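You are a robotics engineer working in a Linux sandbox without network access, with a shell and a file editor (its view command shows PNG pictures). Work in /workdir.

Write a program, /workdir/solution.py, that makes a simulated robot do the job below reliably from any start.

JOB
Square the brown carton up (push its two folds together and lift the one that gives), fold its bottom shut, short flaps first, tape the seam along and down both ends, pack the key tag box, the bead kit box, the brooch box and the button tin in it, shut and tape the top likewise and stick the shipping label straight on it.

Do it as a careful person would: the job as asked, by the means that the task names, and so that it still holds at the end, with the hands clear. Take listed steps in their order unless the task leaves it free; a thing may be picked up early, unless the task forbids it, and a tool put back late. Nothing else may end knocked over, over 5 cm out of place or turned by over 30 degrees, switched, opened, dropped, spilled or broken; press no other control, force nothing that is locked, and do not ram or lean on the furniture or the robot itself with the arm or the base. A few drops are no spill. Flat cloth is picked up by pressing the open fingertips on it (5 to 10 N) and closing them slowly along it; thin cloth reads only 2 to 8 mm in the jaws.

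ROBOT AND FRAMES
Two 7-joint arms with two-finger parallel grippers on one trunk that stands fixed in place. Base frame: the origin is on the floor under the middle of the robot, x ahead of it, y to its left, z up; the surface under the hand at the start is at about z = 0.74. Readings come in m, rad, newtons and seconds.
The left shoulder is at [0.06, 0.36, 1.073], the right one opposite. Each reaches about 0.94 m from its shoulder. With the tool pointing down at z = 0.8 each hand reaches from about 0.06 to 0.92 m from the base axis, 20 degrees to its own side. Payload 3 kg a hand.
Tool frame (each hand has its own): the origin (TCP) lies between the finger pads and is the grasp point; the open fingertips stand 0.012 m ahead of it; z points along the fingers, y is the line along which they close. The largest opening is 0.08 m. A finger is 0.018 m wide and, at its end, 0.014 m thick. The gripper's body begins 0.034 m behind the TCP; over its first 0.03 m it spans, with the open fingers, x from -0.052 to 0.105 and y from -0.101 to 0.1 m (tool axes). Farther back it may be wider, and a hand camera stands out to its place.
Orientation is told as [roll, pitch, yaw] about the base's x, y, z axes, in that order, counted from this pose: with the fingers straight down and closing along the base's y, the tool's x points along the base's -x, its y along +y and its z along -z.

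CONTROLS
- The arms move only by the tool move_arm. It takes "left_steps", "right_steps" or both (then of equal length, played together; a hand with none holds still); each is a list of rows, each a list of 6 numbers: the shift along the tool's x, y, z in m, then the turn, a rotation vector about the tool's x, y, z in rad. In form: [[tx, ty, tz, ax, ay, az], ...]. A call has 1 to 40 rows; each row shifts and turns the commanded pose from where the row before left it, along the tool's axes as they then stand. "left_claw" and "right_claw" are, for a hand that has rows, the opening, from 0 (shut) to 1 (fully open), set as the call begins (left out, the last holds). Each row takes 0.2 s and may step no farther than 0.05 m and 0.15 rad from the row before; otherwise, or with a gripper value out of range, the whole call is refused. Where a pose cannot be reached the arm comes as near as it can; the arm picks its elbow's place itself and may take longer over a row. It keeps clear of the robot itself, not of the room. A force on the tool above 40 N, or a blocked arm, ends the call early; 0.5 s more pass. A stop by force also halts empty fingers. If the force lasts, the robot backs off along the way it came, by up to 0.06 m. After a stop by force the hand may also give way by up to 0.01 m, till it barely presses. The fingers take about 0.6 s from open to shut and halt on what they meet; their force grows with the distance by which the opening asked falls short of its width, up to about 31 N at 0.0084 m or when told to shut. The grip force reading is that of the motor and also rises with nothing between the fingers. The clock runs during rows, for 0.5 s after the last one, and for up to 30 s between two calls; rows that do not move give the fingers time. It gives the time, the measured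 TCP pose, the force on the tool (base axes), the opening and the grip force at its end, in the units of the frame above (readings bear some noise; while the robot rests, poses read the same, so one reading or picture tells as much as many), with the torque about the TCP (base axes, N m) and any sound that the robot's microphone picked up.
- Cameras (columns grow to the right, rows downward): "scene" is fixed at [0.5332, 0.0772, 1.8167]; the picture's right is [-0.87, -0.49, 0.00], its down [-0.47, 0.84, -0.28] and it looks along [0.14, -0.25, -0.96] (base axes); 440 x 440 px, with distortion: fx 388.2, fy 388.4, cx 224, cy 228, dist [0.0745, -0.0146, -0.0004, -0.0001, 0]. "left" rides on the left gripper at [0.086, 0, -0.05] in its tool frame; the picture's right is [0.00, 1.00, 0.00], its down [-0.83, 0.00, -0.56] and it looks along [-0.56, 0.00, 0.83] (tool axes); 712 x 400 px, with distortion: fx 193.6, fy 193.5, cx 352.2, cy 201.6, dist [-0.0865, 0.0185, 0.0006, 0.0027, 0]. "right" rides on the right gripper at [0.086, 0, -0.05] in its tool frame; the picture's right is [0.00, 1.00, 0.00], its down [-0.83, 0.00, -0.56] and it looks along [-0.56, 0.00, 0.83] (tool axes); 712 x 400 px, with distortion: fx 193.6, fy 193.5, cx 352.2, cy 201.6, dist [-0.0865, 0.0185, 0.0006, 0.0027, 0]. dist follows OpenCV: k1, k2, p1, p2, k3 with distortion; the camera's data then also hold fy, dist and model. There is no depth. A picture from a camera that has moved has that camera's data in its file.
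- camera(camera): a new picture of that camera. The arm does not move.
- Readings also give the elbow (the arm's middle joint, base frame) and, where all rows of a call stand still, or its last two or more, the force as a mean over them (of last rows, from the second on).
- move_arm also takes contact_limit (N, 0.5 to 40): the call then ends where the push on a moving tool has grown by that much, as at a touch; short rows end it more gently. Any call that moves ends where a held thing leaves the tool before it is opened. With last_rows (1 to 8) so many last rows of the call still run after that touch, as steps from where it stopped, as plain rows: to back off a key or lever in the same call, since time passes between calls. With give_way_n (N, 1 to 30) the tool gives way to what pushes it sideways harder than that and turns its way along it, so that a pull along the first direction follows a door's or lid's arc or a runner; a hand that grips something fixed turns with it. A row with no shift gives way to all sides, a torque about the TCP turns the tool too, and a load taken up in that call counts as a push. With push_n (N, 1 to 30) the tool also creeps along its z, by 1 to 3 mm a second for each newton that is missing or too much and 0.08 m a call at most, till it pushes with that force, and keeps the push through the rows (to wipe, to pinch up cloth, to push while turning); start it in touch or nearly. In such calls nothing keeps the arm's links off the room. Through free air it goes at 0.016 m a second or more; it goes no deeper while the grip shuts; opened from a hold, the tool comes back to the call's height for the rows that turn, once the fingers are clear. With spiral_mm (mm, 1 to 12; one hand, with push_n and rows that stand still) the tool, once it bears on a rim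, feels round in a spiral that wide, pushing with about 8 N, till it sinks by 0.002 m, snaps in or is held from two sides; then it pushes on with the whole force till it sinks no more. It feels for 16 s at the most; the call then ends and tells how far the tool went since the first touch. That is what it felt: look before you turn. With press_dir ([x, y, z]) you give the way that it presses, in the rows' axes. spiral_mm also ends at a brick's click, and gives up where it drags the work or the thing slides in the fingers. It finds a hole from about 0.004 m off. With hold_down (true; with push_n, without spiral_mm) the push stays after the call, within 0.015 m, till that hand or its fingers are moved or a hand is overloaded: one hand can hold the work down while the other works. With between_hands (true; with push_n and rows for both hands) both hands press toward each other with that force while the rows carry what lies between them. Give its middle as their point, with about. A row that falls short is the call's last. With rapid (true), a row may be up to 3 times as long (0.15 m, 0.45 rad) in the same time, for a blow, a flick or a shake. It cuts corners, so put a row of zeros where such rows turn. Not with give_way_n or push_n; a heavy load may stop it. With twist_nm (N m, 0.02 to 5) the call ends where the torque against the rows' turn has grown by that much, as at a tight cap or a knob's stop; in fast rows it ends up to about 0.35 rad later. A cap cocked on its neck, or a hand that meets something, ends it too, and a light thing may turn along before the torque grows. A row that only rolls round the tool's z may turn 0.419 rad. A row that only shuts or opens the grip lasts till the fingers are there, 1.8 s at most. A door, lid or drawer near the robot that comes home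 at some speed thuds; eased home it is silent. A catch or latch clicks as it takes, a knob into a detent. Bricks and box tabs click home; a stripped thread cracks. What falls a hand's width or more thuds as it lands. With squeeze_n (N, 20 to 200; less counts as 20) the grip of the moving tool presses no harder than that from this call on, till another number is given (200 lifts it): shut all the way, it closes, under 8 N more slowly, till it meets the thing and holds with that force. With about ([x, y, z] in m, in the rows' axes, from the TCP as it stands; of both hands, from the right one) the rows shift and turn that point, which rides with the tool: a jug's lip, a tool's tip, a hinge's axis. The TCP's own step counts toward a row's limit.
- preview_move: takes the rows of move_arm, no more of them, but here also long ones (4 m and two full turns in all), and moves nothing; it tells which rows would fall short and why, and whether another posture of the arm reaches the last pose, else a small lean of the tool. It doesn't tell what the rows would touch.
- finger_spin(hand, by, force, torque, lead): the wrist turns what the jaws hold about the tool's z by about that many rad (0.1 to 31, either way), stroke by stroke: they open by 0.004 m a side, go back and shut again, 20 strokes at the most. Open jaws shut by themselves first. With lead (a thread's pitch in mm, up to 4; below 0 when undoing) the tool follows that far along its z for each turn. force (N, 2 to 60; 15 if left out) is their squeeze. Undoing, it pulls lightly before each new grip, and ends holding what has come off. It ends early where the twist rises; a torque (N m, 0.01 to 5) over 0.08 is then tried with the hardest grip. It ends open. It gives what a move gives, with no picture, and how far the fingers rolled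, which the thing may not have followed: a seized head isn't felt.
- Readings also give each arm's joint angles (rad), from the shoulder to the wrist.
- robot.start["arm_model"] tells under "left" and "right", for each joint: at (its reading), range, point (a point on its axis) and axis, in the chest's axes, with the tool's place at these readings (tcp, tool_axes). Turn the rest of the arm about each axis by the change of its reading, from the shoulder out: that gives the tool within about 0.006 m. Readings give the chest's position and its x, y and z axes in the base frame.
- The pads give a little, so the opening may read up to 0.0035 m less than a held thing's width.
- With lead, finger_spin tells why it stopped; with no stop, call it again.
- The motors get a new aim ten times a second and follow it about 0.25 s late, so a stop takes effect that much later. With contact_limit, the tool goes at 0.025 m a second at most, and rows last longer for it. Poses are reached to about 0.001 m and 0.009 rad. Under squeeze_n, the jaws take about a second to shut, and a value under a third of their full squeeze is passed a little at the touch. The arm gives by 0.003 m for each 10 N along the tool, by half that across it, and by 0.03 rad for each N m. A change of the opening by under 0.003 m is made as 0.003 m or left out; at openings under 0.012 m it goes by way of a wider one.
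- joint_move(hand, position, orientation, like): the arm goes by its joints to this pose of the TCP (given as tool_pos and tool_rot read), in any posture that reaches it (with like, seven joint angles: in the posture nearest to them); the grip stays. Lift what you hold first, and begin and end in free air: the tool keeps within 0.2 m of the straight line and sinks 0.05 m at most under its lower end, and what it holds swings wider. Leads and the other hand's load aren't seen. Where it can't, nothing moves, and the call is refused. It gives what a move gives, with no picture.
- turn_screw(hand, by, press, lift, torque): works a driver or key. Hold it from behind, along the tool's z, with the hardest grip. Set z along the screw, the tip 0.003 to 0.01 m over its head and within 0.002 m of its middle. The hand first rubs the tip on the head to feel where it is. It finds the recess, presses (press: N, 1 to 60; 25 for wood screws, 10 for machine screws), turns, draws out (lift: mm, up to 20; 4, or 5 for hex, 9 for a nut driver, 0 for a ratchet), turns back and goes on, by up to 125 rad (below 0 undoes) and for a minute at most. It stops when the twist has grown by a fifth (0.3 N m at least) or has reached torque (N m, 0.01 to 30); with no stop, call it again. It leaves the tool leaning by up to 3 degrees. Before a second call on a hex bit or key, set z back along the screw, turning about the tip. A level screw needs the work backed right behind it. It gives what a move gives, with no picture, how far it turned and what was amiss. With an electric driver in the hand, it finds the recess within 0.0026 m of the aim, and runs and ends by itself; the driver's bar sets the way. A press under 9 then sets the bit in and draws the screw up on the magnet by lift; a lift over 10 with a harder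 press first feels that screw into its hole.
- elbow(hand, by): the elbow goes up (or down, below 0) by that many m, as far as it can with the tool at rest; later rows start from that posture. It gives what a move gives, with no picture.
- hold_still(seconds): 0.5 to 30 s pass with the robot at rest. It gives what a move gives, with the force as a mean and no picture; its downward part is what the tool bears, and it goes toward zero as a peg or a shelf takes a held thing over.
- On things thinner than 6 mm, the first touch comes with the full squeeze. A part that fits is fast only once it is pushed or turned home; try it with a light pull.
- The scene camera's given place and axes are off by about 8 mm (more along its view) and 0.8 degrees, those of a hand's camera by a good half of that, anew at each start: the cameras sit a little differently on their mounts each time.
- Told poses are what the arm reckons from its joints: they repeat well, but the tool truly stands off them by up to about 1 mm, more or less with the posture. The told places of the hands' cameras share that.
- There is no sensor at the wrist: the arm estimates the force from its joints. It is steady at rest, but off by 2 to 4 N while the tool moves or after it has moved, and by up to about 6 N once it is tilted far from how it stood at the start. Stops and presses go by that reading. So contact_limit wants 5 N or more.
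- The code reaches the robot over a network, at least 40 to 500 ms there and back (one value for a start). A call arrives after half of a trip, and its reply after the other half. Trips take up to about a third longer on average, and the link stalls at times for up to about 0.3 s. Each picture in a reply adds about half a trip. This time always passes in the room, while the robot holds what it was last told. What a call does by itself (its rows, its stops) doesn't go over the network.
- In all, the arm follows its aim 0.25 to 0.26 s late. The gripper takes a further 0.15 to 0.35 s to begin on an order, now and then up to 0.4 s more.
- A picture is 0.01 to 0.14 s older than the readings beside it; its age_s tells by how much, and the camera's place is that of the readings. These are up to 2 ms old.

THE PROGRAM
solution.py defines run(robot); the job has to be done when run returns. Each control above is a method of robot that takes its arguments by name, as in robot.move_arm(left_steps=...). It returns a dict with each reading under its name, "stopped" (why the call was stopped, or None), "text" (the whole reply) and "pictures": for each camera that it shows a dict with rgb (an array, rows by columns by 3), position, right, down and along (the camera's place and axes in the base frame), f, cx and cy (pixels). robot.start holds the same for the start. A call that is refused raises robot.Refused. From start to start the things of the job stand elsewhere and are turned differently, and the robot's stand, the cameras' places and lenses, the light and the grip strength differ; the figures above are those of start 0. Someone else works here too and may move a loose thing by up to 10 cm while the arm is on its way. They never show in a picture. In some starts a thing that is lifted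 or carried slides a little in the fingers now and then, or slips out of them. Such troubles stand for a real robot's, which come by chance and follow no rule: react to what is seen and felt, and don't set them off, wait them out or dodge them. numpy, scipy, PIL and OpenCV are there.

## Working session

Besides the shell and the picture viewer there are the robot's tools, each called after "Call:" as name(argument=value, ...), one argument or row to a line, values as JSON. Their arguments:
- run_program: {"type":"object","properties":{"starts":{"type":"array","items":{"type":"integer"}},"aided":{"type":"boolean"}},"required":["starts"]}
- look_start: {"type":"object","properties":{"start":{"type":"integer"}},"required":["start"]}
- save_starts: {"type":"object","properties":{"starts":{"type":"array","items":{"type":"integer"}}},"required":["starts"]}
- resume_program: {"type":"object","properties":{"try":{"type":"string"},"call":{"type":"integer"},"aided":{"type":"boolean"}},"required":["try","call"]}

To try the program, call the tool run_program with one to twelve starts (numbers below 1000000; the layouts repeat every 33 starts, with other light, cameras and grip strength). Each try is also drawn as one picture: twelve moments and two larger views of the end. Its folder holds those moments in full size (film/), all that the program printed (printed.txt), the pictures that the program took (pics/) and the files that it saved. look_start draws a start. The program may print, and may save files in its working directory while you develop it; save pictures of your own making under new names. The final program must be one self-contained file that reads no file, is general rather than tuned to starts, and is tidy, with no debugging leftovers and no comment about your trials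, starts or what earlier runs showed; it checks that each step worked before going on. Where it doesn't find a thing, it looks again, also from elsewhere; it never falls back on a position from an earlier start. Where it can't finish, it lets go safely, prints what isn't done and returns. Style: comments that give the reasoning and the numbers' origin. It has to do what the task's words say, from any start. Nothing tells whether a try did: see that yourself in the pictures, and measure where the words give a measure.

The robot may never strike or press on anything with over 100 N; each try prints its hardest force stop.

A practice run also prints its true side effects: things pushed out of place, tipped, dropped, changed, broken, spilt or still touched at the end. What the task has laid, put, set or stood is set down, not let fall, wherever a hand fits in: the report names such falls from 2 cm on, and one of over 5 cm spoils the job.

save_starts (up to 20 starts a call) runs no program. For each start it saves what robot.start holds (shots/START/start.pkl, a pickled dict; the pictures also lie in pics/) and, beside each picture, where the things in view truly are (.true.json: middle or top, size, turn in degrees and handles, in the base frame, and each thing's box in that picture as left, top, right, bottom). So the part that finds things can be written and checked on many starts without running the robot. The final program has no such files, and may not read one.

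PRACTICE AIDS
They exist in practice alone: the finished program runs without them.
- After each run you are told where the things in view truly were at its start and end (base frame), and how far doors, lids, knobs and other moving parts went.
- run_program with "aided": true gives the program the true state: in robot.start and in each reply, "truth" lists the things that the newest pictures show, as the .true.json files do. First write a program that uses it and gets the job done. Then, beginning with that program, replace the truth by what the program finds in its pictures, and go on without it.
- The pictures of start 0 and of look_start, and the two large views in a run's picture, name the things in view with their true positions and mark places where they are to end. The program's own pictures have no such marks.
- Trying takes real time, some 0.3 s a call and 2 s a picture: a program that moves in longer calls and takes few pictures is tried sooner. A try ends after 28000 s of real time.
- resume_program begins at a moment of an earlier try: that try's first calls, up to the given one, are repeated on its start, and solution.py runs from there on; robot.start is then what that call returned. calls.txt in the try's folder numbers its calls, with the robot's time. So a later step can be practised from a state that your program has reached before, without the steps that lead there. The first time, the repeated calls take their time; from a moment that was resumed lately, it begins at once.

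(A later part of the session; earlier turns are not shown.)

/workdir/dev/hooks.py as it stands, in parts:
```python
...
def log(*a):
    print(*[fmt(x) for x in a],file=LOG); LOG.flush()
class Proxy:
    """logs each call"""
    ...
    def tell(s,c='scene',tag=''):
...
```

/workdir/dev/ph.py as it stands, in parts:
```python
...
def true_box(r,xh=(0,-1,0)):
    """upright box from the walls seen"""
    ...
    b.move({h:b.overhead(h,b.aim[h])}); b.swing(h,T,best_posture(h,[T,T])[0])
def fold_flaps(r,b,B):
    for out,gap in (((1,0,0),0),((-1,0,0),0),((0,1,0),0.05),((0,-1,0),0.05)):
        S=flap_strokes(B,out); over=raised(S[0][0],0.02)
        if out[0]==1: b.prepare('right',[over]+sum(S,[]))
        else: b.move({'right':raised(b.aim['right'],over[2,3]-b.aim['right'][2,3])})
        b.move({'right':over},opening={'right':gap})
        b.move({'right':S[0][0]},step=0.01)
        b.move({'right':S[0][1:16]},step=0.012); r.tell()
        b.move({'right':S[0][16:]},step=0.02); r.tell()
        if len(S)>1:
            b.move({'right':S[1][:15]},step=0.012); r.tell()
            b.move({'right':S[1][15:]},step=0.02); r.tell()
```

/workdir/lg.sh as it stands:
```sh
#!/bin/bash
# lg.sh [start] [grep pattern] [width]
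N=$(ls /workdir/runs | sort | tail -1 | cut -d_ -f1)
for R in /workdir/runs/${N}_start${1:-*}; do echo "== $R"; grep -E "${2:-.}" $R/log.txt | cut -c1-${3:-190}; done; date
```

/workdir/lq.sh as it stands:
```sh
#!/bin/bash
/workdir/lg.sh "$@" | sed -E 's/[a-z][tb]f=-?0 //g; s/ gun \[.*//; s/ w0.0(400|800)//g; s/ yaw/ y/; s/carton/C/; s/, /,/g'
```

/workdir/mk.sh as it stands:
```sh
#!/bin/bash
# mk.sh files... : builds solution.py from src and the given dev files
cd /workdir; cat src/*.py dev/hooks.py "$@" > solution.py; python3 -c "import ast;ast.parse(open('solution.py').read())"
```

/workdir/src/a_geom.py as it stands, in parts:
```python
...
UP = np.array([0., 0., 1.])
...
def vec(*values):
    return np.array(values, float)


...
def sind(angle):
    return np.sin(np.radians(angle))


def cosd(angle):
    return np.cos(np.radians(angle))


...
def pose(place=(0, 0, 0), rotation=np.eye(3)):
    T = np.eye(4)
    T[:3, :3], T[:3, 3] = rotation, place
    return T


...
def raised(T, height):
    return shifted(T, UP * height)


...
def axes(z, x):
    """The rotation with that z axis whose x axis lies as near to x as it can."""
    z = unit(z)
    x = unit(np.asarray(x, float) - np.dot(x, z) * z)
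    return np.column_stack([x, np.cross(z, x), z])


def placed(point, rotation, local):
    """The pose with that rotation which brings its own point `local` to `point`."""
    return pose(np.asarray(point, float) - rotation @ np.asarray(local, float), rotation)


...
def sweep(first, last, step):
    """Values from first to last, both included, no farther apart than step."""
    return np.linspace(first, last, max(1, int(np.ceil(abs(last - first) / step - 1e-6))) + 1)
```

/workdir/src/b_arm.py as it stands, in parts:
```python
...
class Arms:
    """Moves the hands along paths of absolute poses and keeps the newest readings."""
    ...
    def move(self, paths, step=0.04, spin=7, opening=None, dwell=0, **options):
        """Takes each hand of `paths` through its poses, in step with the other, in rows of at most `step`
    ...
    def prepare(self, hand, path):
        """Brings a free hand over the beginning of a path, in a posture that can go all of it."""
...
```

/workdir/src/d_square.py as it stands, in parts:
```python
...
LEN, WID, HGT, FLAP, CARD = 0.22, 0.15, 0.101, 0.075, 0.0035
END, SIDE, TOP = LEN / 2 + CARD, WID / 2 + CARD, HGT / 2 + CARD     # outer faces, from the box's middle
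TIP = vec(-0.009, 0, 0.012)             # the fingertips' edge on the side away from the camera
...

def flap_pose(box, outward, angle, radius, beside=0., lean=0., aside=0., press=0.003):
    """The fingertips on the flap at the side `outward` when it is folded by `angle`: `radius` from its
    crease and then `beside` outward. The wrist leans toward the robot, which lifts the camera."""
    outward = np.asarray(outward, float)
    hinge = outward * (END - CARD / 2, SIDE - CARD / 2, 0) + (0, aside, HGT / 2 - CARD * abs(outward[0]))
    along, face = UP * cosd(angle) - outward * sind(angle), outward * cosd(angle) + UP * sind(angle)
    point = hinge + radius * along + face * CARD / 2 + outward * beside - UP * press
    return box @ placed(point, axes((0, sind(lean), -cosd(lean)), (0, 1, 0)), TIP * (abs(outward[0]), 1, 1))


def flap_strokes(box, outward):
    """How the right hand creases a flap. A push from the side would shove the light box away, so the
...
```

```bash
cd /workdir; ./lq.sh
```

```text
== /workdir/runs/065_start15
  TRUTH#68  bbf=-1 btf=1 bw=93 lbf=70 lw=87 rbf=69 rw=87 C [0.573,-0.224,0.866] y -85.0 tilt 90
  BOX [0.6495 -0.2205 0.866] -85.1 ['back wall','brown C','left wall','right wall']
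#69 t118  R [0.675 -0.138 1.021] F[-0.3 -1.5 3.3] w0.0000 
#70 t120  R [0.727 -0.213 1.021] F[0.3 2.3 1.1] w0.0503 
#71 t121  R [0.728 -0.213 1.005] F[-0.2 0.8 9.7] w0.0501 
#72 t122  R [0.705 -0.214 1.004] F[3.1 3 14.1] w0.0501 
  TRUTH#73  bbf=8 btf=-6 bw=90 lbf=70 lw=90 rbf=69 rw=90 C [0.562,-0.231,0.866] y -85.0 tilt 90
#74 t123  R [0.685 -0.216 1] F[6.6 1.4 25.1] w0.0501 
  TRUTH#75  bbf=8 btf=-20 bw=90 lbf=70 lw=90 rbf=69 rw=90 C [0.542,-0.232,0.863] y -85.0 tilt 90
#76 t125  R [0.68 -0.216 1.004] F[0.6 -0.9 13.5] w0.0503 >> stopped in row 3 (right hand): the force on the tool passed its limit at 46 N (the readings are from after the stop); the commande
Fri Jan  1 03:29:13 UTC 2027
```

```bash
cd /workdir; ls runs | tr '\n' ' '; for d in runs/02[0-9]_* runs/03[0-9]_*; do if grep -q -E "(lebo|ribo)=(1[0-9][0-9]|[5-9][0-9])" $d/log.txt 2>/dev/null; then echo $d; grep TRUTH $d/log.txt | grep -o -E "(lebo|ribo|frbo|babo)=-?[0-9]+" | awk -F= '{a[$1]=a[$1]" "$2} END{for(k in a) print "  ",k,a[k]}' | cut -c1-200; fi; done
```

```text
002_start1 004_start1 005_start1 006_start1 007_start4 008_start4 009_start4 010_start1 011_start1 012_start1 013_start4 014_start4 015_start4 016_start4 017_start4 018_start4 019_start4 020_start4 021_start4 022_start4 023_start4 024_start4 025_start4 026_start4 027_start4 028_start4 029_start4 030_start4 031_start4 032_start4 033_start4 034_start4 035_start4 036_start4 037_start12 037_start25 037_start4 038_start4 039_start4 040_start4 041_start4 042_start20 043_start15 044_start15 045_start15 046_start15 047_start15 048_start15 049_start28 050_start15 050_start29 051_start15 052_start15 053_start15 054_start15 055_start15 056_start15 057_start15 058_start15 059_start15 060_start15 061_start15 062_start15 063_start15 064_start15 065_start15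 runs/022_start4
   ribo  1 1 1 1 14 3 56 28 106 56 128 69
   frbo  -59 -36 -35 -34 -34 -32 -35 -35 -34 -35 -35 -35
   lebo  0 0 0 0 0 0 0 0 0 0 0 0
   babo  -60 -36 -28 -28 -28 -28 -28 -28 -28 -28 -28 -28
runs/023_start4
   ribo  128 129 88 78 130 78 129 86 137 95 95
   frbo  -35 -35 -35 -35 -35 -34 -35 -35 -35 -35 -35
   lebo  0 0 0 0 0 0 0 0 0 0 0
   babo  -28 -28 -28 -28 -28 -28 -28 -28 -28 -28 -28
runs/024_start4
   ribo  94 94 79
   frbo  -35 -35 -35
   lebo  14 38 85
   babo  -28 -28 -28
runs/025_start4
   ribo  78 78 78 133 79 79 79 27 23 22 21 39 39
   frbo  -35 -34 -35 -35 -34 -28 -20 -29 -28 -28 -28 -27 -27
   lebo  42 116 59 59 59 59 59 28 25 24 24 41 41
   babo  -28 -28 -28 -28 -28 -28 -20 -27 -26 -23 -22 -24 -24
runs/026_start4
   ribo  1 1 1 1 1 1 1 2 29 61 90 114 58 58 58 58
   frbo  -14 -14 -14 -14 -14 -14 -14 -14 -14 -14 -14 -14 -14 -14 -3 5
   lebo  0 0 27 62 97 113 58 58 58 58 58 78 58 58 58 58
   babo  -13 -13 -13 -13 -13 -13 -13 -13 -13 -13 -13 -13 -13 -13 -3 5
runs/027_start4
   ribo  58 145 93 146 96 146 98 145 99 90 90 90 90 90 88 88
   frbo  -14 -14 -14 -14 -14 -14 -14 -14 -14 -14 -14 -14 -2 17 25 40
   lebo  58 58 58 58 58 58 58 58 58 148 93 93 92 92 90 90
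   babo  -13 -13 -13 -13 -13 -13 -13 -13 -13 -14 -13 -13 -2 17 25 41
runs/028_start4
   ribo  88 89 90 90 90 89 89
   frbo  40 80 87 90 90 48 48
   lebo  90 90 90 90 90 90 90
   babo  41 79 89 90 90 48 48
runs/030_start4
   ribo  89 89 90 90 90 90 90 90 90 90 90 90
   frbo  48 48 84 84 84 84 84 84 84 84 84 84
   lebo  90 90 90 90 90 90 90 90 90 90 90 90
   babo  48 48 81 81 81 81 81 81 82 82 82 82
runs/031_start4
   ribo  89 89 89 89 89 89 89 89 89 89 90 90 90
   frbo  48 48 48 80 81 81 81 81 81 81 88 88 88
   lebo  90 90 90 90 90 90 90 90 90 90 90 90 90
   babo  48 48 48 77 78 78 78 78 78 78 86 86 86
runs/032_start4
   ribo  90 90 90 90 90 90 90 90 90 90 90 90
   frbo  88 88 88 90 90 90 90 90 90 90 90 90
   lebo  90 90 90 90 90 90 90 90 90 90 90 90
   babo  86 87 87 89 89 89 89 89 89 89 89 89
runs/033_start4
   ribo  90 90 90 90 90 90 90 90 90 90
   frbo  90 90 90 90 90 90 90 90 90 90 90
   lebo  90 90 90 90 90 90 90 90 90 90 90
   babo  89 89 89 89 89 89 89 89 89 89 89
runs/034_start4
   ribo  90 90 90 90
   frbo  90 90 90 90
   lebo  90 90 90 90
   babo  89 89 89 89
runs/036_start4
   ribo  90 90 90
   frbo  90 90 90
   lebo  90 90 90
   babo  89 89 89
runs/038_start4
   ribo  90 90 90 90 90 90 90 90 90 90 90
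   frbo  90 90 90 90 90 90 90 90 90 90 90
   lebo  90 90 90 90 90 90 90 90 90 90 90
   babo  89 89 89 89 89 89 89 89 89 89 89
```

```bash
cd /workdir; cat > dev/x7.py <<'E'
def run(robot):
    r=Proxy(robot,51); b=Arms(r)
    r.tell(); B=true_box(r); out=(1,0,0)
    g0=0.03
    # inner finger: TCP is g0/2 outward of its outer edge
    def P(a):
        return flap_pose(B,out,a,0.042,g0/2+0.014,28,0.028) if a<=90 else flap_pose(B,out,a,0.028,g0/2,28,0.028)
    def pinch(g,d): return B@placed((END+0.001-g/2,0.028,HGT/2-CARD-d),axes((0,sind(28),-cosd(28)),(0,1,0)),TIP)
    b.move({'right':P(30)},opening={'right':g0})
    b.move({'right':[P(a) for a in sweep(36,90,6)]+[P(a) for a in (100,110,120,130)]},step=0.012); r.tell()
    for gs in ((0.024,0.018),(0.024,0.018,0.014),(0.024,0.018,0.012),(0.02,0.013,0.008)):
        for g in gs:
            b.move({'right':pinch(g,0.021)},opening={'right':g},dwell=2); log('grip',b.now['right_gripper_force']); r.tell()
        b.move({'right':pinch(g0,0.021)},opening={'right':g0},dwell=2)
        b.move({'right':[P(a) for a in (110,90,80,70,60)]},step=0.012); r.tell(tag='REST')
        b.move({'right':[P(a) for a in (70,80,90,110,130)]},step=0.012)
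E
./mk.sh dev/ph.py dev/x7.py
```

```text
(no output)
```

Call:
resume_program(
  try="064_start15",
  call=51,
  aided=true,
)

```text
start 15: the program crashed; ended at 103 s after 7 calls; force stops 0; side effects: order carton right is still touched; order carton right bottom is still touched; picture: runs/066_start15/film.png
truly, at the start (base frame, m): brown carton middle [0.623, -0.202, 0.742], turned -93.0 degrees; key tag box middle [0.573, 0.063, 0.754], turned 80.0 degrees; brown carton inside top [0.578, -0.2, 0.818], turned -93.0 degrees; bead kit box middle [0.567, 0.178, 0.757], turned 12.0 degrees; brooch box middle [0.735, 0.208, 0.756], turned -22.0 degrees; button tin middle [0.725, 0.06, 0.754], turned 59.0 degrees; shipping label middle [0.835, 0.037, 0.815], turned -117.0 degrees; brown carton left wall middle [0.624, -0.167, 0.748], turned to 2.0 degrees (shut 90.0, open 0.0); brown carton left bottom flap middle [0.539, -0.163, 0.748], turned to 0.0 degrees (shut 90.0, open 0.0); brown carton front bottom flap middle [0.534, -0.198, 0.742], turned to 0.0 degrees (shut 90.0, open 0.0); brown carton back wall middle [0.616, -0.351, 0.751], turned to 178.0 degrees (shut 90.0, open 0.0); brown carton left top flap middle [0.709, -0.17, 0.748], turned to 0.0 degrees (shut 90.0, open 0.0); brown carton front top flap middle [0.711, -0.205, 0.742], turned to 0.0 degrees (shut 90.0, open 0.0); brown carton back bottom flap middle [0.527, -0.347, 0.751], turned to 0.0 degrees (shut 90.0, open 0.0); brown carton back top flap middle [0.705, -0.355, 0.751], turned to 0.0 degrees (shut 90.0, open 0.0); brown carton right wall middle [0.614, -0.387, 0.744], turned to 2.0 degrees (shut 90.0, open 0.0)
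truly, at the end (base frame, m): brown carton middle [0.566, -0.232, 0.866], turned -82.0 degrees; key tag box middle [0.573, 0.063, 0.754], turned 80.0 degrees; brown carton inside top [0.642, -0.22, 0.911], turned -82.0 degrees; bead kit box middle [0.567, 0.178, 0.757], turned 12.0 degrees; brooch box middle [0.735, 0.208, 0.756], turned -22.0 degrees; button tin middle [0.725, 0.06, 0.754], turned 59.0 degrees; shipping label middle [0.835, 0.037, 0.815], turned -117.0 degrees; brown carton right bottom flap middle [0.657, -0.314, 0.882], turned to 145.5 degrees (shut 90.0, open 0.0); brown carton right wall middle [0.659, -0.335, 0.866], turned to 86.7 degrees (shut 90.0, open 0.0); brown carton back wall middle [0.719, -0.218, 0.866], turned to 93.3 degrees (shut 90.0, open 0.0); brown carton back bottom flap middle [0.72, -0.217, 0.955], turned to -1.2 degrees (shut 90.0, open 0.0); brown carton right top flap middle [0.659, -0.335, 0.782], turned to 0.1 degrees (shut 90.0, open 0.0); brown carton front bottom flap middle [0.566, -0.232, 0.955], turned to 0.0 degrees (shut 90.0, open 0.0); brown carton back top flap middle [0.719, -0.218, 0.778], turned to 0.6 degrees (shut 90.0, open 0.0); brown carton front top flap middle [0.567, -0.231, 0.778], turned to 1.1 degrees (shut 90.0, open 0.0); brown carton left wall middle [0.626, -0.114, 0.866], turned to 86.7 degrees (shut 90.0, open 0.0)
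truly, parts that move: brown carton left wall turns from 90 (shut) to 0 (open) degrees: 2 at the start, 2 to 89.7 on the way, 86.7 at the end; brown carton left bottom flap turns from 90 (shut) to 0 (open) degrees: 0 at the start, 0 to 0 on the way, -0 at the end; brown carton front bottom flap turns from 90 (shut) to 0 (open) degrees: 0 at the start, 0 to 0 on the way, 0 at the end; brown carton back wall turns from 90 (shut) to 0 (open) degrees: 178 at the start, 90.3 to 178 on the way, 93.3 at the end; brown carton left top flap turns from 90 (shut) to 0 (open) degrees: 0 at the start, 0 to 0 on the way, 0 at the end; brown carton front top flap turns from 90 (shut) to 0 (open) degrees: 0 at the start, 0 to 1.2 on the way, 1.1 at the end; brown carton back bottom flap turns from 90 (shut) to 0 (open) degrees: 0 at the start, -1.2 to 0 on the way, -1.2 at the end; brown carton back top flap turns from 90 (shut) to 0 (open) degrees: 0 at the start, 0 to 0.7 on the way, 0.6 at the end
Traceback (most recent call last):
  File "solution.py", line 519, in run
    b.move({'right':pinch(g,0.021)},opening={'right':g},dwell=2); log('grip',b.now['right_gripper_force']); r.tell()
    ~~~~~~^^^^^^^^^^^^^^^^^^^^^^^^^^^^^^^^^^^^^^^^^^^^^^^^^^^^^^
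  File "solution.py", line 277, in move
    raise Trouble(stopped)
<run_path>.Trouble: stopped in row 3 (right hand): the held thing left the tool; the commanded pose is now the measured one
```

```bash
cd /workdir; ./lq.sh
```

```text
== /workdir/runs/066_start15
  TRUTH#52  bw=93 lw=87 rbf=46 rw=87 C [0.572,-0.228,0.866] y -84.0 tilt 90
  BOX [0.649 -0.2245 0.866] -84.4 ['back wall','brown C','left wall','right wall']
#53 t96  R [0.691 -0.342 0.962] F[0.5 -0.3 2] w0.0300 
#54 t100  R [0.689 -0.324 0.91] F[-0.8 1.7 8.2] w0.0301 
  TRUTH#55  bbf=-1 btf=1 bw=93 ftf=1 rbf=128 rw=87 C [0.571,-0.229,0.87] y -84.0 tilt 90
#56 t101  R [0.689 -0.323 0.909] F[-1.7 0 6] w0.0252 
grip 3.3
  TRUTH#57  bbf=-1 btf=1 bw=93 ftf=1 lw=87 rbf=133 rw=87 C [0.571,-0.226,0.867] y -84.0 tilt 90
#58 t103  R [0.689 -0.326 0.908] F[-0.3 0.1 3.1] w0.0169 >> stopped in row 3 (right hand): the held thing left the tool; the commanded pose is now the measured one
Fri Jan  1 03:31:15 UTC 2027
```

```bash
cd /workdir; cat > dev/x7.py <<'E'
def run(robot):
    r=Proxy(robot,51); b=Arms(r)
    r.tell(); B=true_box(r); out=(1,0,0)
    g0=0.03
    # inner finger: TCP is g0/2 outward of its outer edge
    def P(a):
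        return flap_pose(B,out,a,0.042,g0/2+0.014,28,0.028) if a<=90 else flap_pose(B,out,a,0.028,g0/2,28,0.028)
    def pinch(g,d): return B@placed((END+0.001-g/2,0.028,HGT/2-CARD-d),axes((0,sind(28),-cosd(28)),(0,1,0)),TIP)
    b.move({'right':P(30)},opening={'right':g0})
    b.move({'right':[P(a) for a in sweep(36,90,6)]+[P(a) for a in (100,110,120)]},step=0.012); r.tell()
    for g,dw in ((0.018,0),(0.018,15),(0.014,0),(0.011,0),(0.008,0)):
        try: b.move({'right':pinch(g,0.021)},opening={'right':g},dwell=dw)
        except Trouble as e: log(e)
        log('grip',b.now['right_gripper_force']); r.tell()
        b.move({'right':pinch(g0,0.019)},opening={'right':g0},dwell=1)
        b.move({'right':[P(a) for a in (110,90,75,60)]},step=0.02); r.tell(tag='REST')
        b.move({'right':[P(a) for a in (75,90,110,120)]},step=0.02)
E
./mk.sh dev/ph.py dev/x7.py
```

```text
(no output)
```

Call:
resume_program(
  try="064_start15",
  call=51,
  aided=true,
)

```text
start 15: the program ran to its end; ended at 131 s after 34 calls; force stops 0; side effects: order carton right bottom is still touched; picture: runs/067_start15/film.png
truly, at the start (base frame, m): brown carton middle [0.623, -0.202, 0.742], turned -93.0 degrees; key tag box middle [0.573, 0.063, 0.754], turned 80.0 degrees; brown carton inside top [0.578, -0.2, 0.818], turned -93.0 degrees; bead kit box middle [0.567, 0.178, 0.757], turned 12.0 degrees; brooch box middle [0.735, 0.208, 0.756], turned -22.0 degrees; button tin middle [0.725, 0.06, 0.754], turned 59.0 degrees; shipping label middle [0.835, 0.037, 0.815], turned -117.0 degrees; brown carton left wall middle [0.624, -0.167, 0.748], turned to 2.0 degrees (shut 90.0, open 0.0); brown carton left bottom flap middle [0.539, -0.163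, 0.748], turned to 0.0 degrees (shut 90.0, open 0.0); brown carton front bottom flap middle [0.534, -0.198, 0.742], turned to 0.0 degrees (shut 90.0, open 0.0); brown carton back wall middle [0.616, -0.351, 0.751], turned to 178.0 degrees (shut 90.0, open 0.0); brown carton left top flap middle [0.709, -0.17, 0.748], turned to 0.0 degrees (shut 90.0, open 0.0); brown carton front top flap middle [0.711, -0.205, 0.742], turned to 0.0 degrees (shut 90.0, open 0.0); brown carton back bottom flap middle [0.527, -0.347, 0.751], turned to 0.0 degrees (shut 90.0, open 0.0); brown carton back top flap middle [0.705, -0.355, 0.751], turned to 0.0 degrees (shut 90.0, open 0.0); brown carton right wall middle [0.614, -0.387, 0.744], turned to 2.0 degrees (shut 90.0, open 0.0)
truly, at the end (base frame, m): brown carton middle [0.563, -0.235, 0.866], turned -81.0 degrees; key tag box middle [0.573, 0.063, 0.754], turned 80.0 degrees; brown carton inside top [0.639, -0.223, 0.911], turned -81.0 degrees; bead kit box middle [0.567, 0.178, 0.757], turned 12.0 degrees; brooch box middle [0.735, 0.208, 0.756], turned -22.0 degrees; button tin middle [0.725, 0.06, 0.754], turned 59.0 degrees; shipping label middle [0.835, 0.037, 0.815], turned -117.0 degrees; brown carton right bottom flap middle [0.653, -0.305, 0.892], turned to 124.2 degrees (shut 90.0, open 0.0); brown carton right wall middle [0.657, -0.337, 0.866], turned to 87.2 degrees (shut 90.0, open 0.0); brown carton back bottom flap middle [0.716, -0.218, 0.955], turned to -1.0 degrees (shut 90.0, open 0.0); brown carton back wall middle [0.716, -0.218, 0.866], turned to 92.8 degrees (shut 90.0, open 0.0); brown carton right top flap middle [0.657, -0.337, 0.782], turned to 0.0 degrees (shut 90.0, open 0.0); brown carton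 front bottom flap middle [0.563, -0.235, 0.955], turned to 0.0 degrees (shut 90.0, open 0.0); brown carton back top flap middle [0.715, -0.218, 0.778], turned to 1.4 degrees (shut 90.0, open 0.0); brown carton front top flap middle [0.563, -0.235, 0.778], turned to 0.7 degrees (shut 90.0, open 0.0); brown carton left bottom flap middle [0.622, -0.116, 0.951], turned to -0.0 degrees (shut 90.0, open 0.0)
truly, parts that move: brown carton left wall turns from 90 (shut) to 0 (open) degrees: 2 at the start, 2 to 87.4 on the way, 86.2 at the end; brown carton left bottom flap turns from 90 (shut) to 0 (open) degrees: 0 at the start, 0 to 0 on the way, -0 at the end; brown carton front bottom flap turns from 90 (shut) to 0 (open) degrees: 0 at the start, 0 to 0 on the way, 0 at the end; brown carton back wall turns from 90 (shut) to 0 (open) degrees: 178 at the start, 92.6 to 178 on the way, 92.8 at the end; brown carton left top flap turns from 90 (shut) to 0 (open) degrees: 0 at the start, 0 to 0 on the way, 0 at the end; brown carton front top flap turns from 90 (shut) to 0 (open) degrees: 0 at the start, 0 to 1.1 on the way, 0.7 at the end; brown carton back bottom flap turns from 90 (shut) to 0 (open) degrees: 0 at the start, -1 to 0 on the way, -1 at the end; brown carton back top flap turns from 90 (shut) to 0 (open) degrees: 0 at the start, 0 to 1.6 on the way, 1.4 at the end
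```

```bash
cd /workdir; ./lq.sh
```

```text
== /workdir/runs/067_start15
  TRUTH#52  bw=93 lw=87 rbf=46 rw=87 C [0.572,-0.228,0.866] y -84.0 tilt 90
  BOX [0.649 -0.2245 0.866] -84.4 ['back wall','brown C','left wall','right wall']
#53 t96  R [0.691 -0.342 0.962] F[0.5 -0.3 2] w0.0300 
#54 t99  R [0.689 -0.322 0.915] F[-0.5 -0.1 8.6] w0.0298 
  TRUTH#55  bbf=-1 btf=1 bw=93 ftf=1 rbf=122 rw=87 C [0.572,-0.225,0.866] y -85.0 tilt 90
#56 t101  R [0.689 -0.326 0.91] F[-0.7 1.8 8.4] w0.0191 
grip 3.3
  TRUTH#57  bbf=-1 bw=93 ftf=1 lw=87 rbf=140 rw=87 C [0.567,-0.232,0.867] y -82.0 tilt 90
#58 t102  R [0.688 -0.32 0.91] F[-1.1 0 5.3] w0.0303 
#59 t104  R [0.689 -0.326 0.948] F[-0.4 0.2 1.6] w0.0301 
  TRUTH#60 REST bbf=-1 bw=93 ftf=1 lw=87 rbf=75 rw=87 C [0.566,-0.234,0.866] y -82.0 tilt 90
#61 t106  R [0.689 -0.322 0.914] F[-0.7 -1.5 7.4] w0.0301 
#62 t109  R [0.689 -0.326 0.908] F[-0.1 1 5.6] w0.0183 
grip 1.3
  TRUTH#63  bbf=-1 btf=1 bw=94 ftf=1 lw=86 rbf=145 rw=86 C [0.565,-0.231,0.866] y -82.0 tilt 90
#64 t111  R [0.688 -0.321 0.91] F[-0.7 -0.2 6.5] w0.0304 
#65 t112  R [0.688 -0.326 0.947] F[-1.3 -0.6 2.6] w0.0303 
  TRUTH#66 REST bbf=-1 bw=93 ftf=1 lw=87 rbf=99 rw=87 C [0.565,-0.234,0.866] y -82.0 tilt 90
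#67 t114  R [0.689 -0.323 0.913] F[-1.3 -0.2 5.3] w0.0303 
#68 t116  R [0.69 -0.328 0.909] F[1.1 0.3 8.1] w0.0149 
grip 6.6
  TRUTH#69  bbf=-1 btf=1 bw=94 ftf=1 lw=86 rbf=152 rw=86 C [0.563,-0.235,0.866] y -81.0 tilt 90
#70 t117  R [0.688 -0.322 0.909] F[0.4 -0.1 3] w0.0304 
#71 t118  R [0.689 -0.326 0.947] F[1 -0.9 2.7] w0.0301 
  TRUTH#72 REST bbf=-1 btf=1 bw=93 ftf=1 rbf=102 rw=87 C [0.564,-0.235,0.866] y -81.0 tilt 90
#73 t120  R [0.688 -0.323 0.914] F[-1.5 0.7 4.2] w0.0301 
#74 t121  R [0.69 -0.33 0.909] F[-2.2 0.9 8] w0.0129 
grip 5.5
  TRUTH#75  bbf=-1 btf=1 bw=94 ftf=1 lw=86 rbf=154 rw=86 C [0.563,-0.235,0.866] y -80.0 tilt 90
#76 t123  R [0.688 -0.321 0.909] F[-0.4 -0.3 3.6] w0.0300 
#77 t124  R [0.689 -0.327 0.947] F[-0.8 -1.1 2.1] w0.0298 
  TRUTH#78 REST bbf=-1 btf=1 bw=93 ftf=1 rbf=107 rw=87 C [0.563,-0.234,0.866] y -81.0 tilt 90
#79 t126  R [0.689 -0.323 0.913] F[-0.1 -2.7 5.2] w0.0298 
#80 t127  R [0.689 -0.332 0.908] F[0.2 -0.9 5] w0.0100 
grip 6.3
  TRUTH#81  bbf=-1 btf=1 bw=94 ftf=1 lw=86 rbf=161 rw=86 C [0.562,-0.236,0.866] y -81.0 tilt 90
#82 t128  R [0.689 -0.321 0.909] F[0.1 1.2 4.3] w0.0301 
#83 t130  R [0.689 -0.326 0.947] F[-0.1 -0.7 2.9] w0.0301 
  TRUTH#84 REST bbf=-1 btf=1 bw=93 ftf=1 rbf=113 rw=87 C [0.563,-0.235,0.866] y -81.0 tilt 90
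#85 t131  R [0.689 -0.323 0.913] F[-0.1 -1 4.8] w0.0301 
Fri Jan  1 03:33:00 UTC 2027
```

```bash
cd /workdir; cat > dev/x7.py <<'E'
def run(robot):
    r=Proxy(robot,51); b=Arms(r)
    r.tell(); B=true_box(r); out=(1,0,0)
    def P(a):
        return flap_pose(B,out,a,0.058,0.014,26,0.02) if a<=90 else flap_pose(B,out,a,0.030,-0.014,26,0.02)
    for out in ((1,0,0),(-1,0,0)):
        if out[0]<0:
            S=flap_strokes(B,out); over=raised(S[0][0],0.02)
            b.move({'right':[raised(b.aim['right'],over[2,3]-b.aim['right'][2,3]),over]})
            b.move({'right':S[0]},step=0.012)
        b.move({'right':[P(a) for a in sweep(36,90,6)]},step=0.012)
        for dw in ((10,10,20,30) if out[0]>0 else (30,)):
            b.move({'right':[P(a) for a in (100,110,120,130)]},step=0.012,dwell=dw); r.tell()
            b.move({'right':[P(a) for a in (110,90,70,55)]},step=0.02); r.tell(tag='REST')
            b.move({'right':[P(a) for a in (70,90)]},step=0.02)
        b.move({'right':[P(a) for a in (70,55)]},step=0.02)
    B=true_box(r)
    for out,gap in (((0,1,0),0.05),((0,-1,0),0.05)):
        S=flap_strokes(B,out); over=raised(S[0][0],0.02)
        b.move({'right':raised(b.aim['right'],over[2,3]-b.aim['right'][2,3])})
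        b.move({'right':over},opening={'right':gap})
        b.move({'right':S[0][0]},step=0.01)
        for i in range(1,16,3):
            b.move({'right':S[0][i:i+3]},step=0.012); r.tell()
        b.move({'right':S[0][15]},dwell=20); r.tell()
        b.move({'right':S[0][16:]},step=0.02); r.tell()
    true_box(r)
E
./mk.sh dev/ph.py dev/x7.py
```

```text
(no output)
```

Call:
resume_program(
  try="064_start15",
  call=51,
  aided=true,
)

```text
start 15: the program crashed; ended at 162 s after 40 calls; force stops 1, the hardest at 51 N; side effects: order carton back bottom is still touched; picture: runs/068_start15/film.png
truly, at the start (base frame, m): brown carton middle [0.623, -0.202, 0.742], turned -93.0 degrees; key tag box middle [0.573, 0.063, 0.754], turned 80.0 degrees; brown carton inside top [0.578, -0.2, 0.818], turned -93.0 degrees; bead kit box middle [0.567, 0.178, 0.757], turned 12.0 degrees; brooch box middle [0.735, 0.208, 0.756], turned -22.0 degrees; button tin middle [0.725, 0.06, 0.754], turned 59.0 degrees; shipping label middle [0.835, 0.037, 0.815], turned -117.0 degrees; brown carton left wall middle [0.624, -0.167, 0.748], turned to 2.0 degrees (shut 90.0, open 0.0); brown carton left bottom flap middle [0.539, -0.163, 0.748], turned to 0.0 degrees (shut 90.0, open 0.0); brown carton front bottom flap middle [0.534, -0.198, 0.742], turned to 0.0 degrees (shut 90.0, open 0.0); brown carton back wall middle [0.616, -0.351, 0.751], turned to 178.0 degrees (shut 90.0, open 0.0); brown carton left top flap middle [0.709, -0.17, 0.748], turned to 0.0 degrees (shut 90.0, open 0.0); brown carton front top flap middle [0.711, -0.205, 0.742], turned to 0.0 degrees (shut 90.0, open 0.0); brown carton back bottom flap middle [0.527,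 -0.347, 0.751], turned to 0.0 degrees (shut 90.0, open 0.0); brown carton back top flap middle [0.705, -0.355, 0.751], turned to 0.0 degrees (shut 90.0, open 0.0); brown carton right wall middle [0.614, -0.387, 0.744], turned to 2.0 degrees (shut 90.0, open 0.0)
truly, at the end (base frame, m): brown carton middle [0.53, -0.23, 0.866], turned -87.0 degrees; key tag box middle [0.573, 0.063, 0.754], turned 80.0 degrees; brown carton inside top [0.607, -0.225, 0.911], turned -87.0 degrees; bead kit box middle [0.567, 0.178, 0.757], turned 12.0 degrees; brooch box middle [0.735, 0.208, 0.756], turned -22.0 degrees; button tin middle [0.725, 0.06, 0.754], turned 59.0 degrees; shipping label middle [0.835, 0.037, 0.815], turned -117.0 degrees; brown carton back bottom flap middle [0.683, -0.223, 0.955], turned to 1.9 degrees (shut 90.0, open 0.0); brown carton left bottom flap middle [0.602, -0.152, 0.922], turned to 76.5 degrees (shut 90.0, open 0.0); brown carton right bottom flap middle [0.612, -0.301, 0.92], turned to 79.6 degrees (shut 90.0, open 0.0); brown carton back wall middle [0.684, -0.223, 0.866], turned to 91.1 degrees (shut 90.0, open 0.0); brown carton front bottom flap middle [0.53, -0.23, 0.955], turned to 0.0 degrees (shut 90.0, open 0.0); brown carton left wall middle [0.6, -0.115, 0.866], turned to 88.9 degrees (shut 90.0, open 0.0); brown carton right wall middle [0.614, -0.338, 0.866], turned to 88.9 degrees (shut 90.0, open 0.0); brown carton back top flap middle [0.689, -0.223, 0.777], turned to -8.0 degrees (shut 90.0, open 0.0); brown carton left top flap middle [0.6, -0.115, 0.781], turned to -0.0 degrees (shut 90.0, open 0.0)
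truly, parts that move: brown carton left wall turns from 90 (shut) to 0 (open) degrees: 2 at the start, 2 to 89.5 on the way, 88.9 at the end; brown carton left bottom flap turns from 90 (shut) to 0 (open) degrees: 0 at the start, 0 to 129.7 on the way, 76.5 at the end; brown carton front bottom flap turns from 90 (shut) to 0 (open) degrees: 0 at the start, 0 to 0 on the way, 0 at the end; brown carton back wall turns from 90 (shut) to 0 (open) degrees: 178 at the start, 90.5 to 178 on the way, 91.1 at the end; brown carton left top flap turns from 90 (shut) to 0 (open) degrees: 0 at the start, 0 to 0 on the way, -0 at the end; brown carton front top flap turns from 90 (shut) to 0 (open) degrees: 0 at the start, 0 to 1.1 on the way, 0.7 at the end; brown carton back bottom flap turns from 90 (shut) to 0 (open) degrees: 0 at the start, -0.8 to 14 on the way, 1.9 at the end; brown carton back top flap turns from 90 (shut) to 0 (open) degrees: 0 at the start, -16.6 to 1.4 on the way, -8 at the end
Traceback (most recent call last):
  File "solution.py", line 530, in run
    b.move({'right':S[0][i:i+3]},step=0.012); r.tell()
    ~~~~~~^^^^^^^^^^^^^^^^^^^^^^^^^^^^^^^^^^
  File "solution.py", line 277, in move
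    raise Trouble(stopped)
<run_path>.Trouble: stopped in row 3 (right hand): the force on the tool passed its limit at 51 N (the readings are from after the stop); the commanded pose is now the measured one
```

```bash
cd /workdir; ./lq.sh
```

```text
== /workdir/runs/068_start15
  TRUTH#52  bw=93 lw=87 rbf=46 rw=87 C [0.572,-0.228,0.866] y -84.0 tilt 90
  BOX [0.649 -0.2245 0.866] -84.4 ['back wall','brown C','left wall','right wall']
#53 t98  R [0.678 -0.29 0.928] F[-0.9 -1.2 7.5] w0.0000 
#54 t102  R [0.678 -0.296 0.909] F[-1.3 -0.8 8.8] w0.0000 
  TRUTH#55  bbf=-1 bw=93 ftf=1 rbf=130 rw=87 C [0.572,-0.227,0.866] y -85.0 tilt 90
#56 t103  R [0.68 -0.302 0.959] F[-0.3 -1.1 1] w0.0000 
  TRUTH#57 REST bbf=-1 bw=93 lw=87 rbf=72 rw=87 C [0.571,-0.227,0.866] y -85.0 tilt 90
#58 t105  R [0.678 -0.29 0.927] F[0.7 -1.1 5.6] w0.0000 
#59 t108  R [0.679 -0.296 0.91] F[-0.6 -1.1 9.2] w0.0000 
  TRUTH#60  bbf=-1 btf=1 bw=93 ftf=1 rbf=130 rw=87 C [0.572,-0.226,0.866] y -85.0 tilt 90
#61 t110  R [0.68 -0.302 0.96] F[0.1 0.4 2.2] w0.0000 
  TRUTH#62 REST bbf=-1 bw=93 lw=87 rbf=76 rw=87 C [0.571,-0.227,0.866] y -85.0 tilt 90
#63 t111  R [0.678 -0.29 0.927] F[-0.6 -0.8 5.8] w0.0000 
#64 t117  R [0.678 -0.295 0.909] F[0.7 0.5 7.5] w0.0000 
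  TRUTH#65  bbf=-1 btf=1 bw=93 ftf=1 rbf=130 rw=87 C [0.571,-0.226,0.866] y -85.0 tilt 90
#66 t118  R [0.679 -0.301 0.96] F[0.6 -0.7 1.5] w0.0000 
  TRUTH#67 REST bbf=-1 btf=1 bw=93 lw=87 rbf=78 rw=87 C [0.571,-0.227,0.866] y -85.0 tilt 90
#68 t120  R [0.678 -0.29 0.927] F[0.1 -0.2 4.2] w0.0000 
#69 t127  R [0.679 -0.296 0.909] F[0.2 0.5 7.4] w0.0000 
  TRUTH#70  bbf=-1 btf=1 bw=93 ftf=1 lw=87 rbf=132 rw=87 C [0.571,-0.224,0.866] y -85.0 tilt 90
#71 t129  R [0.679 -0.301 0.959] F[0.9 -0.1 3.3] w0.0000 
  TRUTH#72 REST bbf=-1 btf=1 bw=93 lw=87 rbf=92 rw=87 C [0.57,-0.226,0.866] y -85.0 tilt 90
#73 t130  R [0.678 -0.29 0.927] F[0.2 -1.2 5] w0.0000 
#74 t132  R [0.679 -0.301 0.959] F[-0.4 -1.8 2.5] w0.0000 
#75 t134  R [0.653 -0.11 1.019] F[-0.5 -0.4 2.2] w0.0000 
#76 t140  R [0.656 -0.148 0.99] F[0.3 1.2 1.3] w0.0000 
#77 t143  R [0.665 -0.155 0.928] F[-1.2 -0.2 8] w0.0000 
#78 t150  R [0.664 -0.149 0.909] F[1.1 0.9 8] w0.0000 
  TRUTH#79  bbf=-1 btf=1 bw=92 ftf=1 lbf=130 lw=88 rbf=80 C [0.573,-0.226,0.866] y -86.0 tilt 90
#80 t152  R [0.664 -0.144 0.959] F[-0.4 1 0.8] w0.0000 
  TRUTH#81 REST bbf=-1 btf=1 bw=92 lbf=77 lw=88 rbf=80 rw=88 C [0.574,-0.224,0.866] y -86.0 tilt 90
#82 t153  R [0.664 -0.154 0.927] F[-1 2.1 5] w0.0000 
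#83 t155  R [0.664 -0.144 0.959] F[0.2 -1.1 2.4] w0.0000 
  BOX [0.6505 -0.222 0.866] -86.2 ['back wall','brown C','left wall','right wall']
#84 t156  R [0.664 -0.144 1.02] F[-1 -0.7 2.5] w0.0000 
#85 t157  R [0.728 -0.217 1.021] F[0.1 0.6 1.1] w0.0503 
#86 t158  R [0.728 -0.216 1.005] F[0.3 -1.1 10.2] w0.0499 
#87 t159  R [0.706 -0.218 1.004] F[2.9 0.1 13.1] w0.0499 
  TRUTH#88  bbf=11 btf=-4 bw=91 lbf=76 lw=89 rbf=80 rw=89 C [0.567,-0.229,0.866] y -86.0 tilt 90
#89 t161  R [0.686 -0.219 1] F[4.4 -0.7 26.4] w0.0499 
  TRUTH#90  bbf=14 btf=-17 bw=90 lbf=77 lw=90 rbf=80 rw=90 C [0.551,-0.231,0.864] y -86.0 tilt 90
#91 t162  R [0.679 -0.219 1.004] F[1.1 -0.2 14] w0.0503 >> stopped in row 3 (right hand): the force on the tool passed its limit at 51 N (the readings are from after the stop); the commanded
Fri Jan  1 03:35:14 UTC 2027
```

```bash
cd /workdir; python3 - <<'E'
s=open('src/d_square.py').read()
i=s.index('def flap_pose')
s=s[:i]+'''def flap_pose(box, outward, angle, radius, beside=0.):
    """The right hand's fingertips on the flap at the side `outward` when that is folded by `angle`:
    `radius` from its crease and then `beside` outward. They press by 0.003 m, which is 8 N."""
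    outward = vec(*outward, 0)
    along, face = UP * cosd(angle) - outward * sind(angle), outward * cosd(angle) + UP * sind(angle)
    point = outward * (END - CARD / 2, SIDE - CARD / 2, 0) + radius * along + face * CARD / 2 + outward * beside
    point += UP * (HGT / 2 - 0.003)
    if outward[0]:
        # Leaning so, the hand with its camera fits between the upright long flaps down to 0.02 m under the rim.
        return box @ placed(point + (0, 0.012, -CARD), axes((0, sind(22), -cosd(22)), (0, 1, 0)), TIP)
    lean = 15 if outward[1] < 0 else 0      # lifts the camera over the far flap, which is folded first
    return box @ placed(point, axes((0, sind(lean), -cosd(lean)), (0, 1, 0)), (0, 0, TIP[2]))
'''
open('src/d_square.py','w').write(s)
s=open('dev/ph.py').read()
i=s.index('def fold_flaps')
s=s[:i]+'''def edge_stroke(r,b,B,out,gap):
    S=[flap_pose(B,out,a,FLAP+0.0005) for a in sweep(0,90,6)]; over=raised(S[0],0.02)
    b.move({'right':raised(b.aim['right'],max(0,over[2,3]-b.aim['right'][2,3]))})
    b.move({'right':over},opening={'right':gap})
    b.move({'right':S[0]},step=0.01)
    b.move({'right':S[1:]},step=0.012); r.tell()
    b.move({'right':S[-3:4:-2]},step=0.02)
def crease(r,b,B,out,g=0.012,d=0.0175):
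    P=lambda a: flap_pose(B,out,a,0.042,0.029) if a<=90 else flap_pose(B,out,a,0.028,0.015)
    b.move({'right':P(30)},opening={'right':0.03})
    b.move({'right':[P(a) for a in (*sweep(36,90,9),100,110,120)]},step=0.012)
    try: b.move({'right':flap_pose(B,out,90,g/2-CARD/2-0.001)@pose()+pose(-UP*(d-0.001),np.zeros((3,3)))*np.r_[1,1,1,0][:,None]},opening={'right':g})
    except Trouble as e: log(e)
    r.hold_still(seconds=5); r.tell()
    b.move({'right':P(120)},opening={'right':0.03},dwell=1)
    b.move({'right':[P(a) for a in (100,80,60)]},step=0.02); r.tell(tag='REST')
def fold_flaps(r,b,B):
    b.prepare('right',[flap_pose(B,o,a,FLAP) for o in ((1,0),(-1,0),(0,1),(0,-1)) for a in (0,90,0)])
    for out in ((1,0),(-1,0)):
        edge_stroke(r,b,B,out,0); crease(r,b,B,out)
    B=true_box(r)
    for out in ((0,1),(0,-1)): edge_stroke(r,b,B,out,0.05)
    r.tell()
'''
s=s.replace("flap_pose(B,out,90,g/2-CARD/2-0.001)@pose()+pose(-UP*(d-0.001),np.zeros((3,3)))*np.r_[1,1,1,0][:,None]","raised(flap_pose(B,out,90,g/2-CARD/2-0.001),0.001-d)")
open('dev/ph.py','w').write(s)
E
cat > dev/x7.py <<'E'
def run(robot):
    r=Proxy(robot,42); b=Arms(r)
    r.tell(); B=true_box(r)
    fold_flaps(r,b,B); true_box(r)
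E
./mk.sh dev/ph.py dev/x7.py
```

```text
(no output)
```

Call:
resume_program(
  try="062_start15",
  call=42,
  aided=true,
)

```text
start 15: the program ran to its end; ended at 151 s after 44 calls; force stops 0; side effects: none; picture: runs/069_start15/film.png
truly, at the start (base frame, m): brown carton middle [0.623, -0.202, 0.742], turned -93.0 degrees; key tag box middle [0.573, 0.063, 0.754], turned 80.0 degrees; brown carton inside top [0.578, -0.2, 0.818], turned -93.0 degrees; bead kit box middle [0.567, 0.178, 0.757], turned 12.0 degrees; brooch box middle [0.735, 0.208, 0.756], turned -22.0 degrees; button tin middle [0.725, 0.06, 0.754], turned 59.0 degrees; shipping label middle [0.835, 0.037, 0.815], turned -117.0 degrees; brown carton left wall middle [0.624, -0.167, 0.748], turned to 2.0 degrees (shut 90.0, open 0.0); brown carton left bottom flap middle [0.539, -0.163, 0.748], turned to 0.0 degrees (shut 90.0, open 0.0); brown carton front bottom flap middle [0.534, -0.198, 0.742], turned to 0.0 degrees (shut 90.0, open 0.0); brown carton back wall middle [0.616, -0.351, 0.751], turned to 178.0 degrees (shut 90.0, open 0.0); brown carton left top flap middle [0.709, -0.17, 0.748], turned to 0.0 degrees (shut 90.0, open 0.0); brown carton front top flap middle [0.711, -0.205, 0.742], turned to 0.0 degrees (shut 90.0, open 0.0); brown carton back bottom flap middle [0.527, -0.347, 0.751], turned to 0.0 degrees (shut 90.0, open 0.0); brown carton back top flap middle [0.705, -0.355, 0.751], turned to 0.0 degrees (shut 90.0, open 0.0); brown carton right wall middle [0.614, -0.387, 0.744], turned to 2.0 degrees (shut 90.0, open 0.0)
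truly, at the end (base frame, m): brown carton middle [0.57, -0.229, 0.866], turned -82.0 degrees; key tag box middle [0.573, 0.063, 0.754], turned 80.0 degrees; brown carton inside top [0.646, -0.218, 0.911], turned -82.0 degrees; bead kit box middle [0.567, 0.178, 0.757], turned 12.0 degrees; brooch box middle [0.735, 0.208, 0.756], turned -22.0 degrees; button tin middle [0.725, 0.06, 0.754], turned 59.0 degrees; shipping label middle [0.835, 0.037, 0.815], turned -117.0 degrees; brown carton front bottom flap middle [0.597, -0.225, 0.944], turned to 45.5 degrees (shut 90.0, open 0.0); brown carton back bottom flap middle [0.696, -0.216, 0.944], turned to 45.1 degrees (shut 90.0, open 0.0); brown carton left bottom flap middle [0.636, -0.148, 0.914], turned to 88.3 degrees (shut 90.0, open 0.0); brown carton right bottom flap middle [0.658, -0.293, 0.914], turned to 88.3 degrees (shut 90.0, open 0.0); brown carton left wall middle [0.632, -0.11, 0.866], turned to 88.1 degrees (shut 90.0, open 0.0); brown carton back wall middle [0.723, -0.213, 0.866], turned to 91.9 degrees (shut 90.0, open 0.0); brown carton right wall middle [0.662, -0.331, 0.866], turned to 88.1 degrees (shut 90.0, open 0.0); brown carton front top flap middle [0.571, -0.229, 0.778], turned to 1.7 degrees (shut 90.0, open 0.0); brown carton left top flap middle [0.632, -0.11, 0.782], turned to -0.0 degrees (shut 90.0, open 0.0)
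truly, parts that move: brown carton left wall turns from 90 (shut) to 0 (open) degrees: 2 at the start, 2 to 89.7 on the way, 88.1 at the end; brown carton left bottom flap turns from 90 (shut) to 0 (open) degrees: 0 at the start, 0 to 147.6 on the way, 88.3 at the end; brown carton front bottom flap turns from 90 (shut) to 0 (open) degrees: 0 at the start, 0 to 90.3 on the way, 45.5 at the end; brown carton back wall turns from 90 (shut) to 0 (open) degrees: 178 at the start, 90.3 to 178 on the way, 91.9 at the end; brown carton left top flap turns from 90 (shut) to 0 (open) degrees: 0 at the start, 0 to 0 on the way, -0 at the end; brown carton front top flap turns from 90 (shut) to 0 (open) degrees: 0 at the start, 0 to 1.7 on the way, 1.7 at the end; brown carton back bottom flap turns from 90 (shut) to 0 (open) degrees: 0 at the start, 0 to 90.3 on the way, 45.1 at the end; brown carton back top flap turns from 90 (shut) to 0 (open) degrees: 0 at the start, 0 to 1.7 on the way, 1.7 at the end
```

```bash
cd /workdir; ./lq.sh
```

```text
== /workdir/runs/069_start15
  TRUTH#43  bw=90 lw=90 rw=90 C [0.574,-0.227,0.866] y -85.0 tilt 90
  BOX [0.651 -0.2205 0.866] -84.9 ['back wall','brown C','left wall','right wall']
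#44 t82  R [0.686 -0.375 1.1] F[3.7 0.5 4.2] w0.0349 
#45 t87 joint_move R [0.677 -0.332 1.1] F[-0.4 0.3 1.3] w0.0349 q[-1.38 0.78 1.67 2.03 -1.02 0.99 -2.56] 
#46 t88  R [0.677 -0.332 1.1] F[-0.5 0.2 1.3] w0.0349 
#47 t90  R [0.676 -0.332 1.02] F[-2.1 0.4 2.1] w0.0000 
#48 t91  R [0.677 -0.332 1.004] F[-0.6 -0.8 11.5] w0.0000 
#49 t94  R [0.67 -0.255 0.927] F[-0.6 -1.2 5] w0.0000 
  TRUTH#50  bw=91 lw=89 rbf=92 rw=89 C [0.574,-0.227,0.866] y -84.0 tilt 90
#51 t96  R [0.674 -0.294 0.99] F[-0.6 0.2 1.6] w0.0000 
#52 t98  R [0.678 -0.34 0.962] F[-1.1 0.7 2.5] w0.0300 
#53 t100  R [0.676 -0.319 0.915] F[-0.3 -0.4 8.1] w0.0298 
#54 t102  R [0.677 -0.326 0.912] F[-2 0.3 8] w0.0137 
#55 t107 hold_still 
  TRUTH#56  btf=1 bw=93 ftf=1 rbf=147 rw=87 C [0.569,-0.227,0.867] y -83.0 tilt 90
#57 t109  R [0.676 -0.32 0.912] F[-0.6 0 4] w0.0298 
#58 t110  R [0.677 -0.324 0.947] F[-1.5 -0.3 4.1] w0.0297 
  TRUTH#59 REST btf=1 bw=93 ftf=1 rbf=105 rw=87 C [0.568,-0.225,0.866] y -83.0 tilt 90
#60 t111  R [0.677 -0.323 1.02] F[0.7 -2.4 2.1] w0.0297 
#61 t113  R [0.657 -0.106 1.02] F[0.1 0.1 1.4] w0.0000 
#62 t114  R [0.657 -0.105 1.004] F[-1 -0.1 9.5] w0.0000 
#63 t118  R [0.664 -0.182 0.927] F[0.1 -0.1 4.4] w0.0000 
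  TRUTH#64  btf=2 bw=93 lbf=92 lw=87 rbf=88 rw=87 C [0.568,-0.224,0.866] y -83.0 tilt 90
#65 t120  R [0.661 -0.144 0.99] F[-0.2 0.2 0.2] w0.0000 
#66 t121  R [0.656 -0.098 0.962] F[-0.4 -1 1.6] w0.0300 
#67 t124  R [0.659 -0.117 0.914] F[-0.8 0.6 9.8] w0.0298 
#68 t125  R [0.658 -0.111 0.912] F[-0.9 -2.1 8.2] w0.0139 
#69 t131 hold_still 
  TRUTH#70  btf=1 bw=93 ftf=1 lbf=148 lw=87 rbf=88 C [0.568,-0.227,0.867] y -83.0 tilt 90
#71 t132  R [0.659 -0.118 0.913] F[0.4 -0.5 3.1] w0.0306 
#72 t133  R [0.658 -0.114 0.946] F[-0.5 -0.5 3] w0.0304 
  TRUTH#73 REST btf=1 bw=93 ftf=1 lbf=92 lw=87 rbf=88 C [0.569,-0.228,0.866] y -82.0 tilt 90
  BOX [0.6455 -0.221 0.866] -83.8 ['back wall','brown C','left wall']
#74 t135  R [0.658 -0.114 1.021] F[-0.9 -0.2 3.5] w0.0304 
#75 t136  R [0.724 -0.212 1.02] F[0.1 -0.2 -0.3] w0.0505 
#76 t137  R [0.725 -0.212 1.005] F[-0.1 -0.3 8.7] w0.0504 
#77 t141  R [0.648 -0.22 0.931] F[1 -1.9 10.2] w0.0504 
  TRUTH#78  bbf=90 btf=1 bw=92 lbf=90 lw=88 rbf=90 rw=88 C [0.569,-0.228,0.866] y -82.0 tilt 90
#79 t142  R [0.686 -0.216 0.992] F[-0.3 1.9 0.5] w0.0505 
#80 t143  R [0.687 -0.216 1.021] F[0.7 0.4 1.6] w0.0505 
#81 t145  R [0.565 -0.23 1.021] F[-0.1 -1.4 1.8] w0.0505 
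#82 t146  R [0.566 -0.229 1.004] F[-1.4 -1.2 11.3] w0.0503 
#83 t149  R [0.642 -0.22 0.932] F[-0.2 0.2 15.9] w0.0505 
  TRUTH#84  bbf=45 btf=2 bw=92 fbf=90 ftf=1 lbf=90 lw=88 rbf=90 rw=88 C [0.572,-0.228,0.866] y -82.0 tilt 90
#85 t151  R [0.603 -0.226 0.991] F[1.3 -0.6 1.2] w0.0505 
  TRUTH#86  bbf=45 bw=92 fbf=46 ftf=2 lbf=88 lw=88 rbf=88 rw=88 C [0.57,-0.229,0.866] y -82.0 tilt 90
  BOX [0.647 -0.2205 0.866] -82.3 ['back wall','brown C','left wall','right wall']
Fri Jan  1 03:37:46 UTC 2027
```

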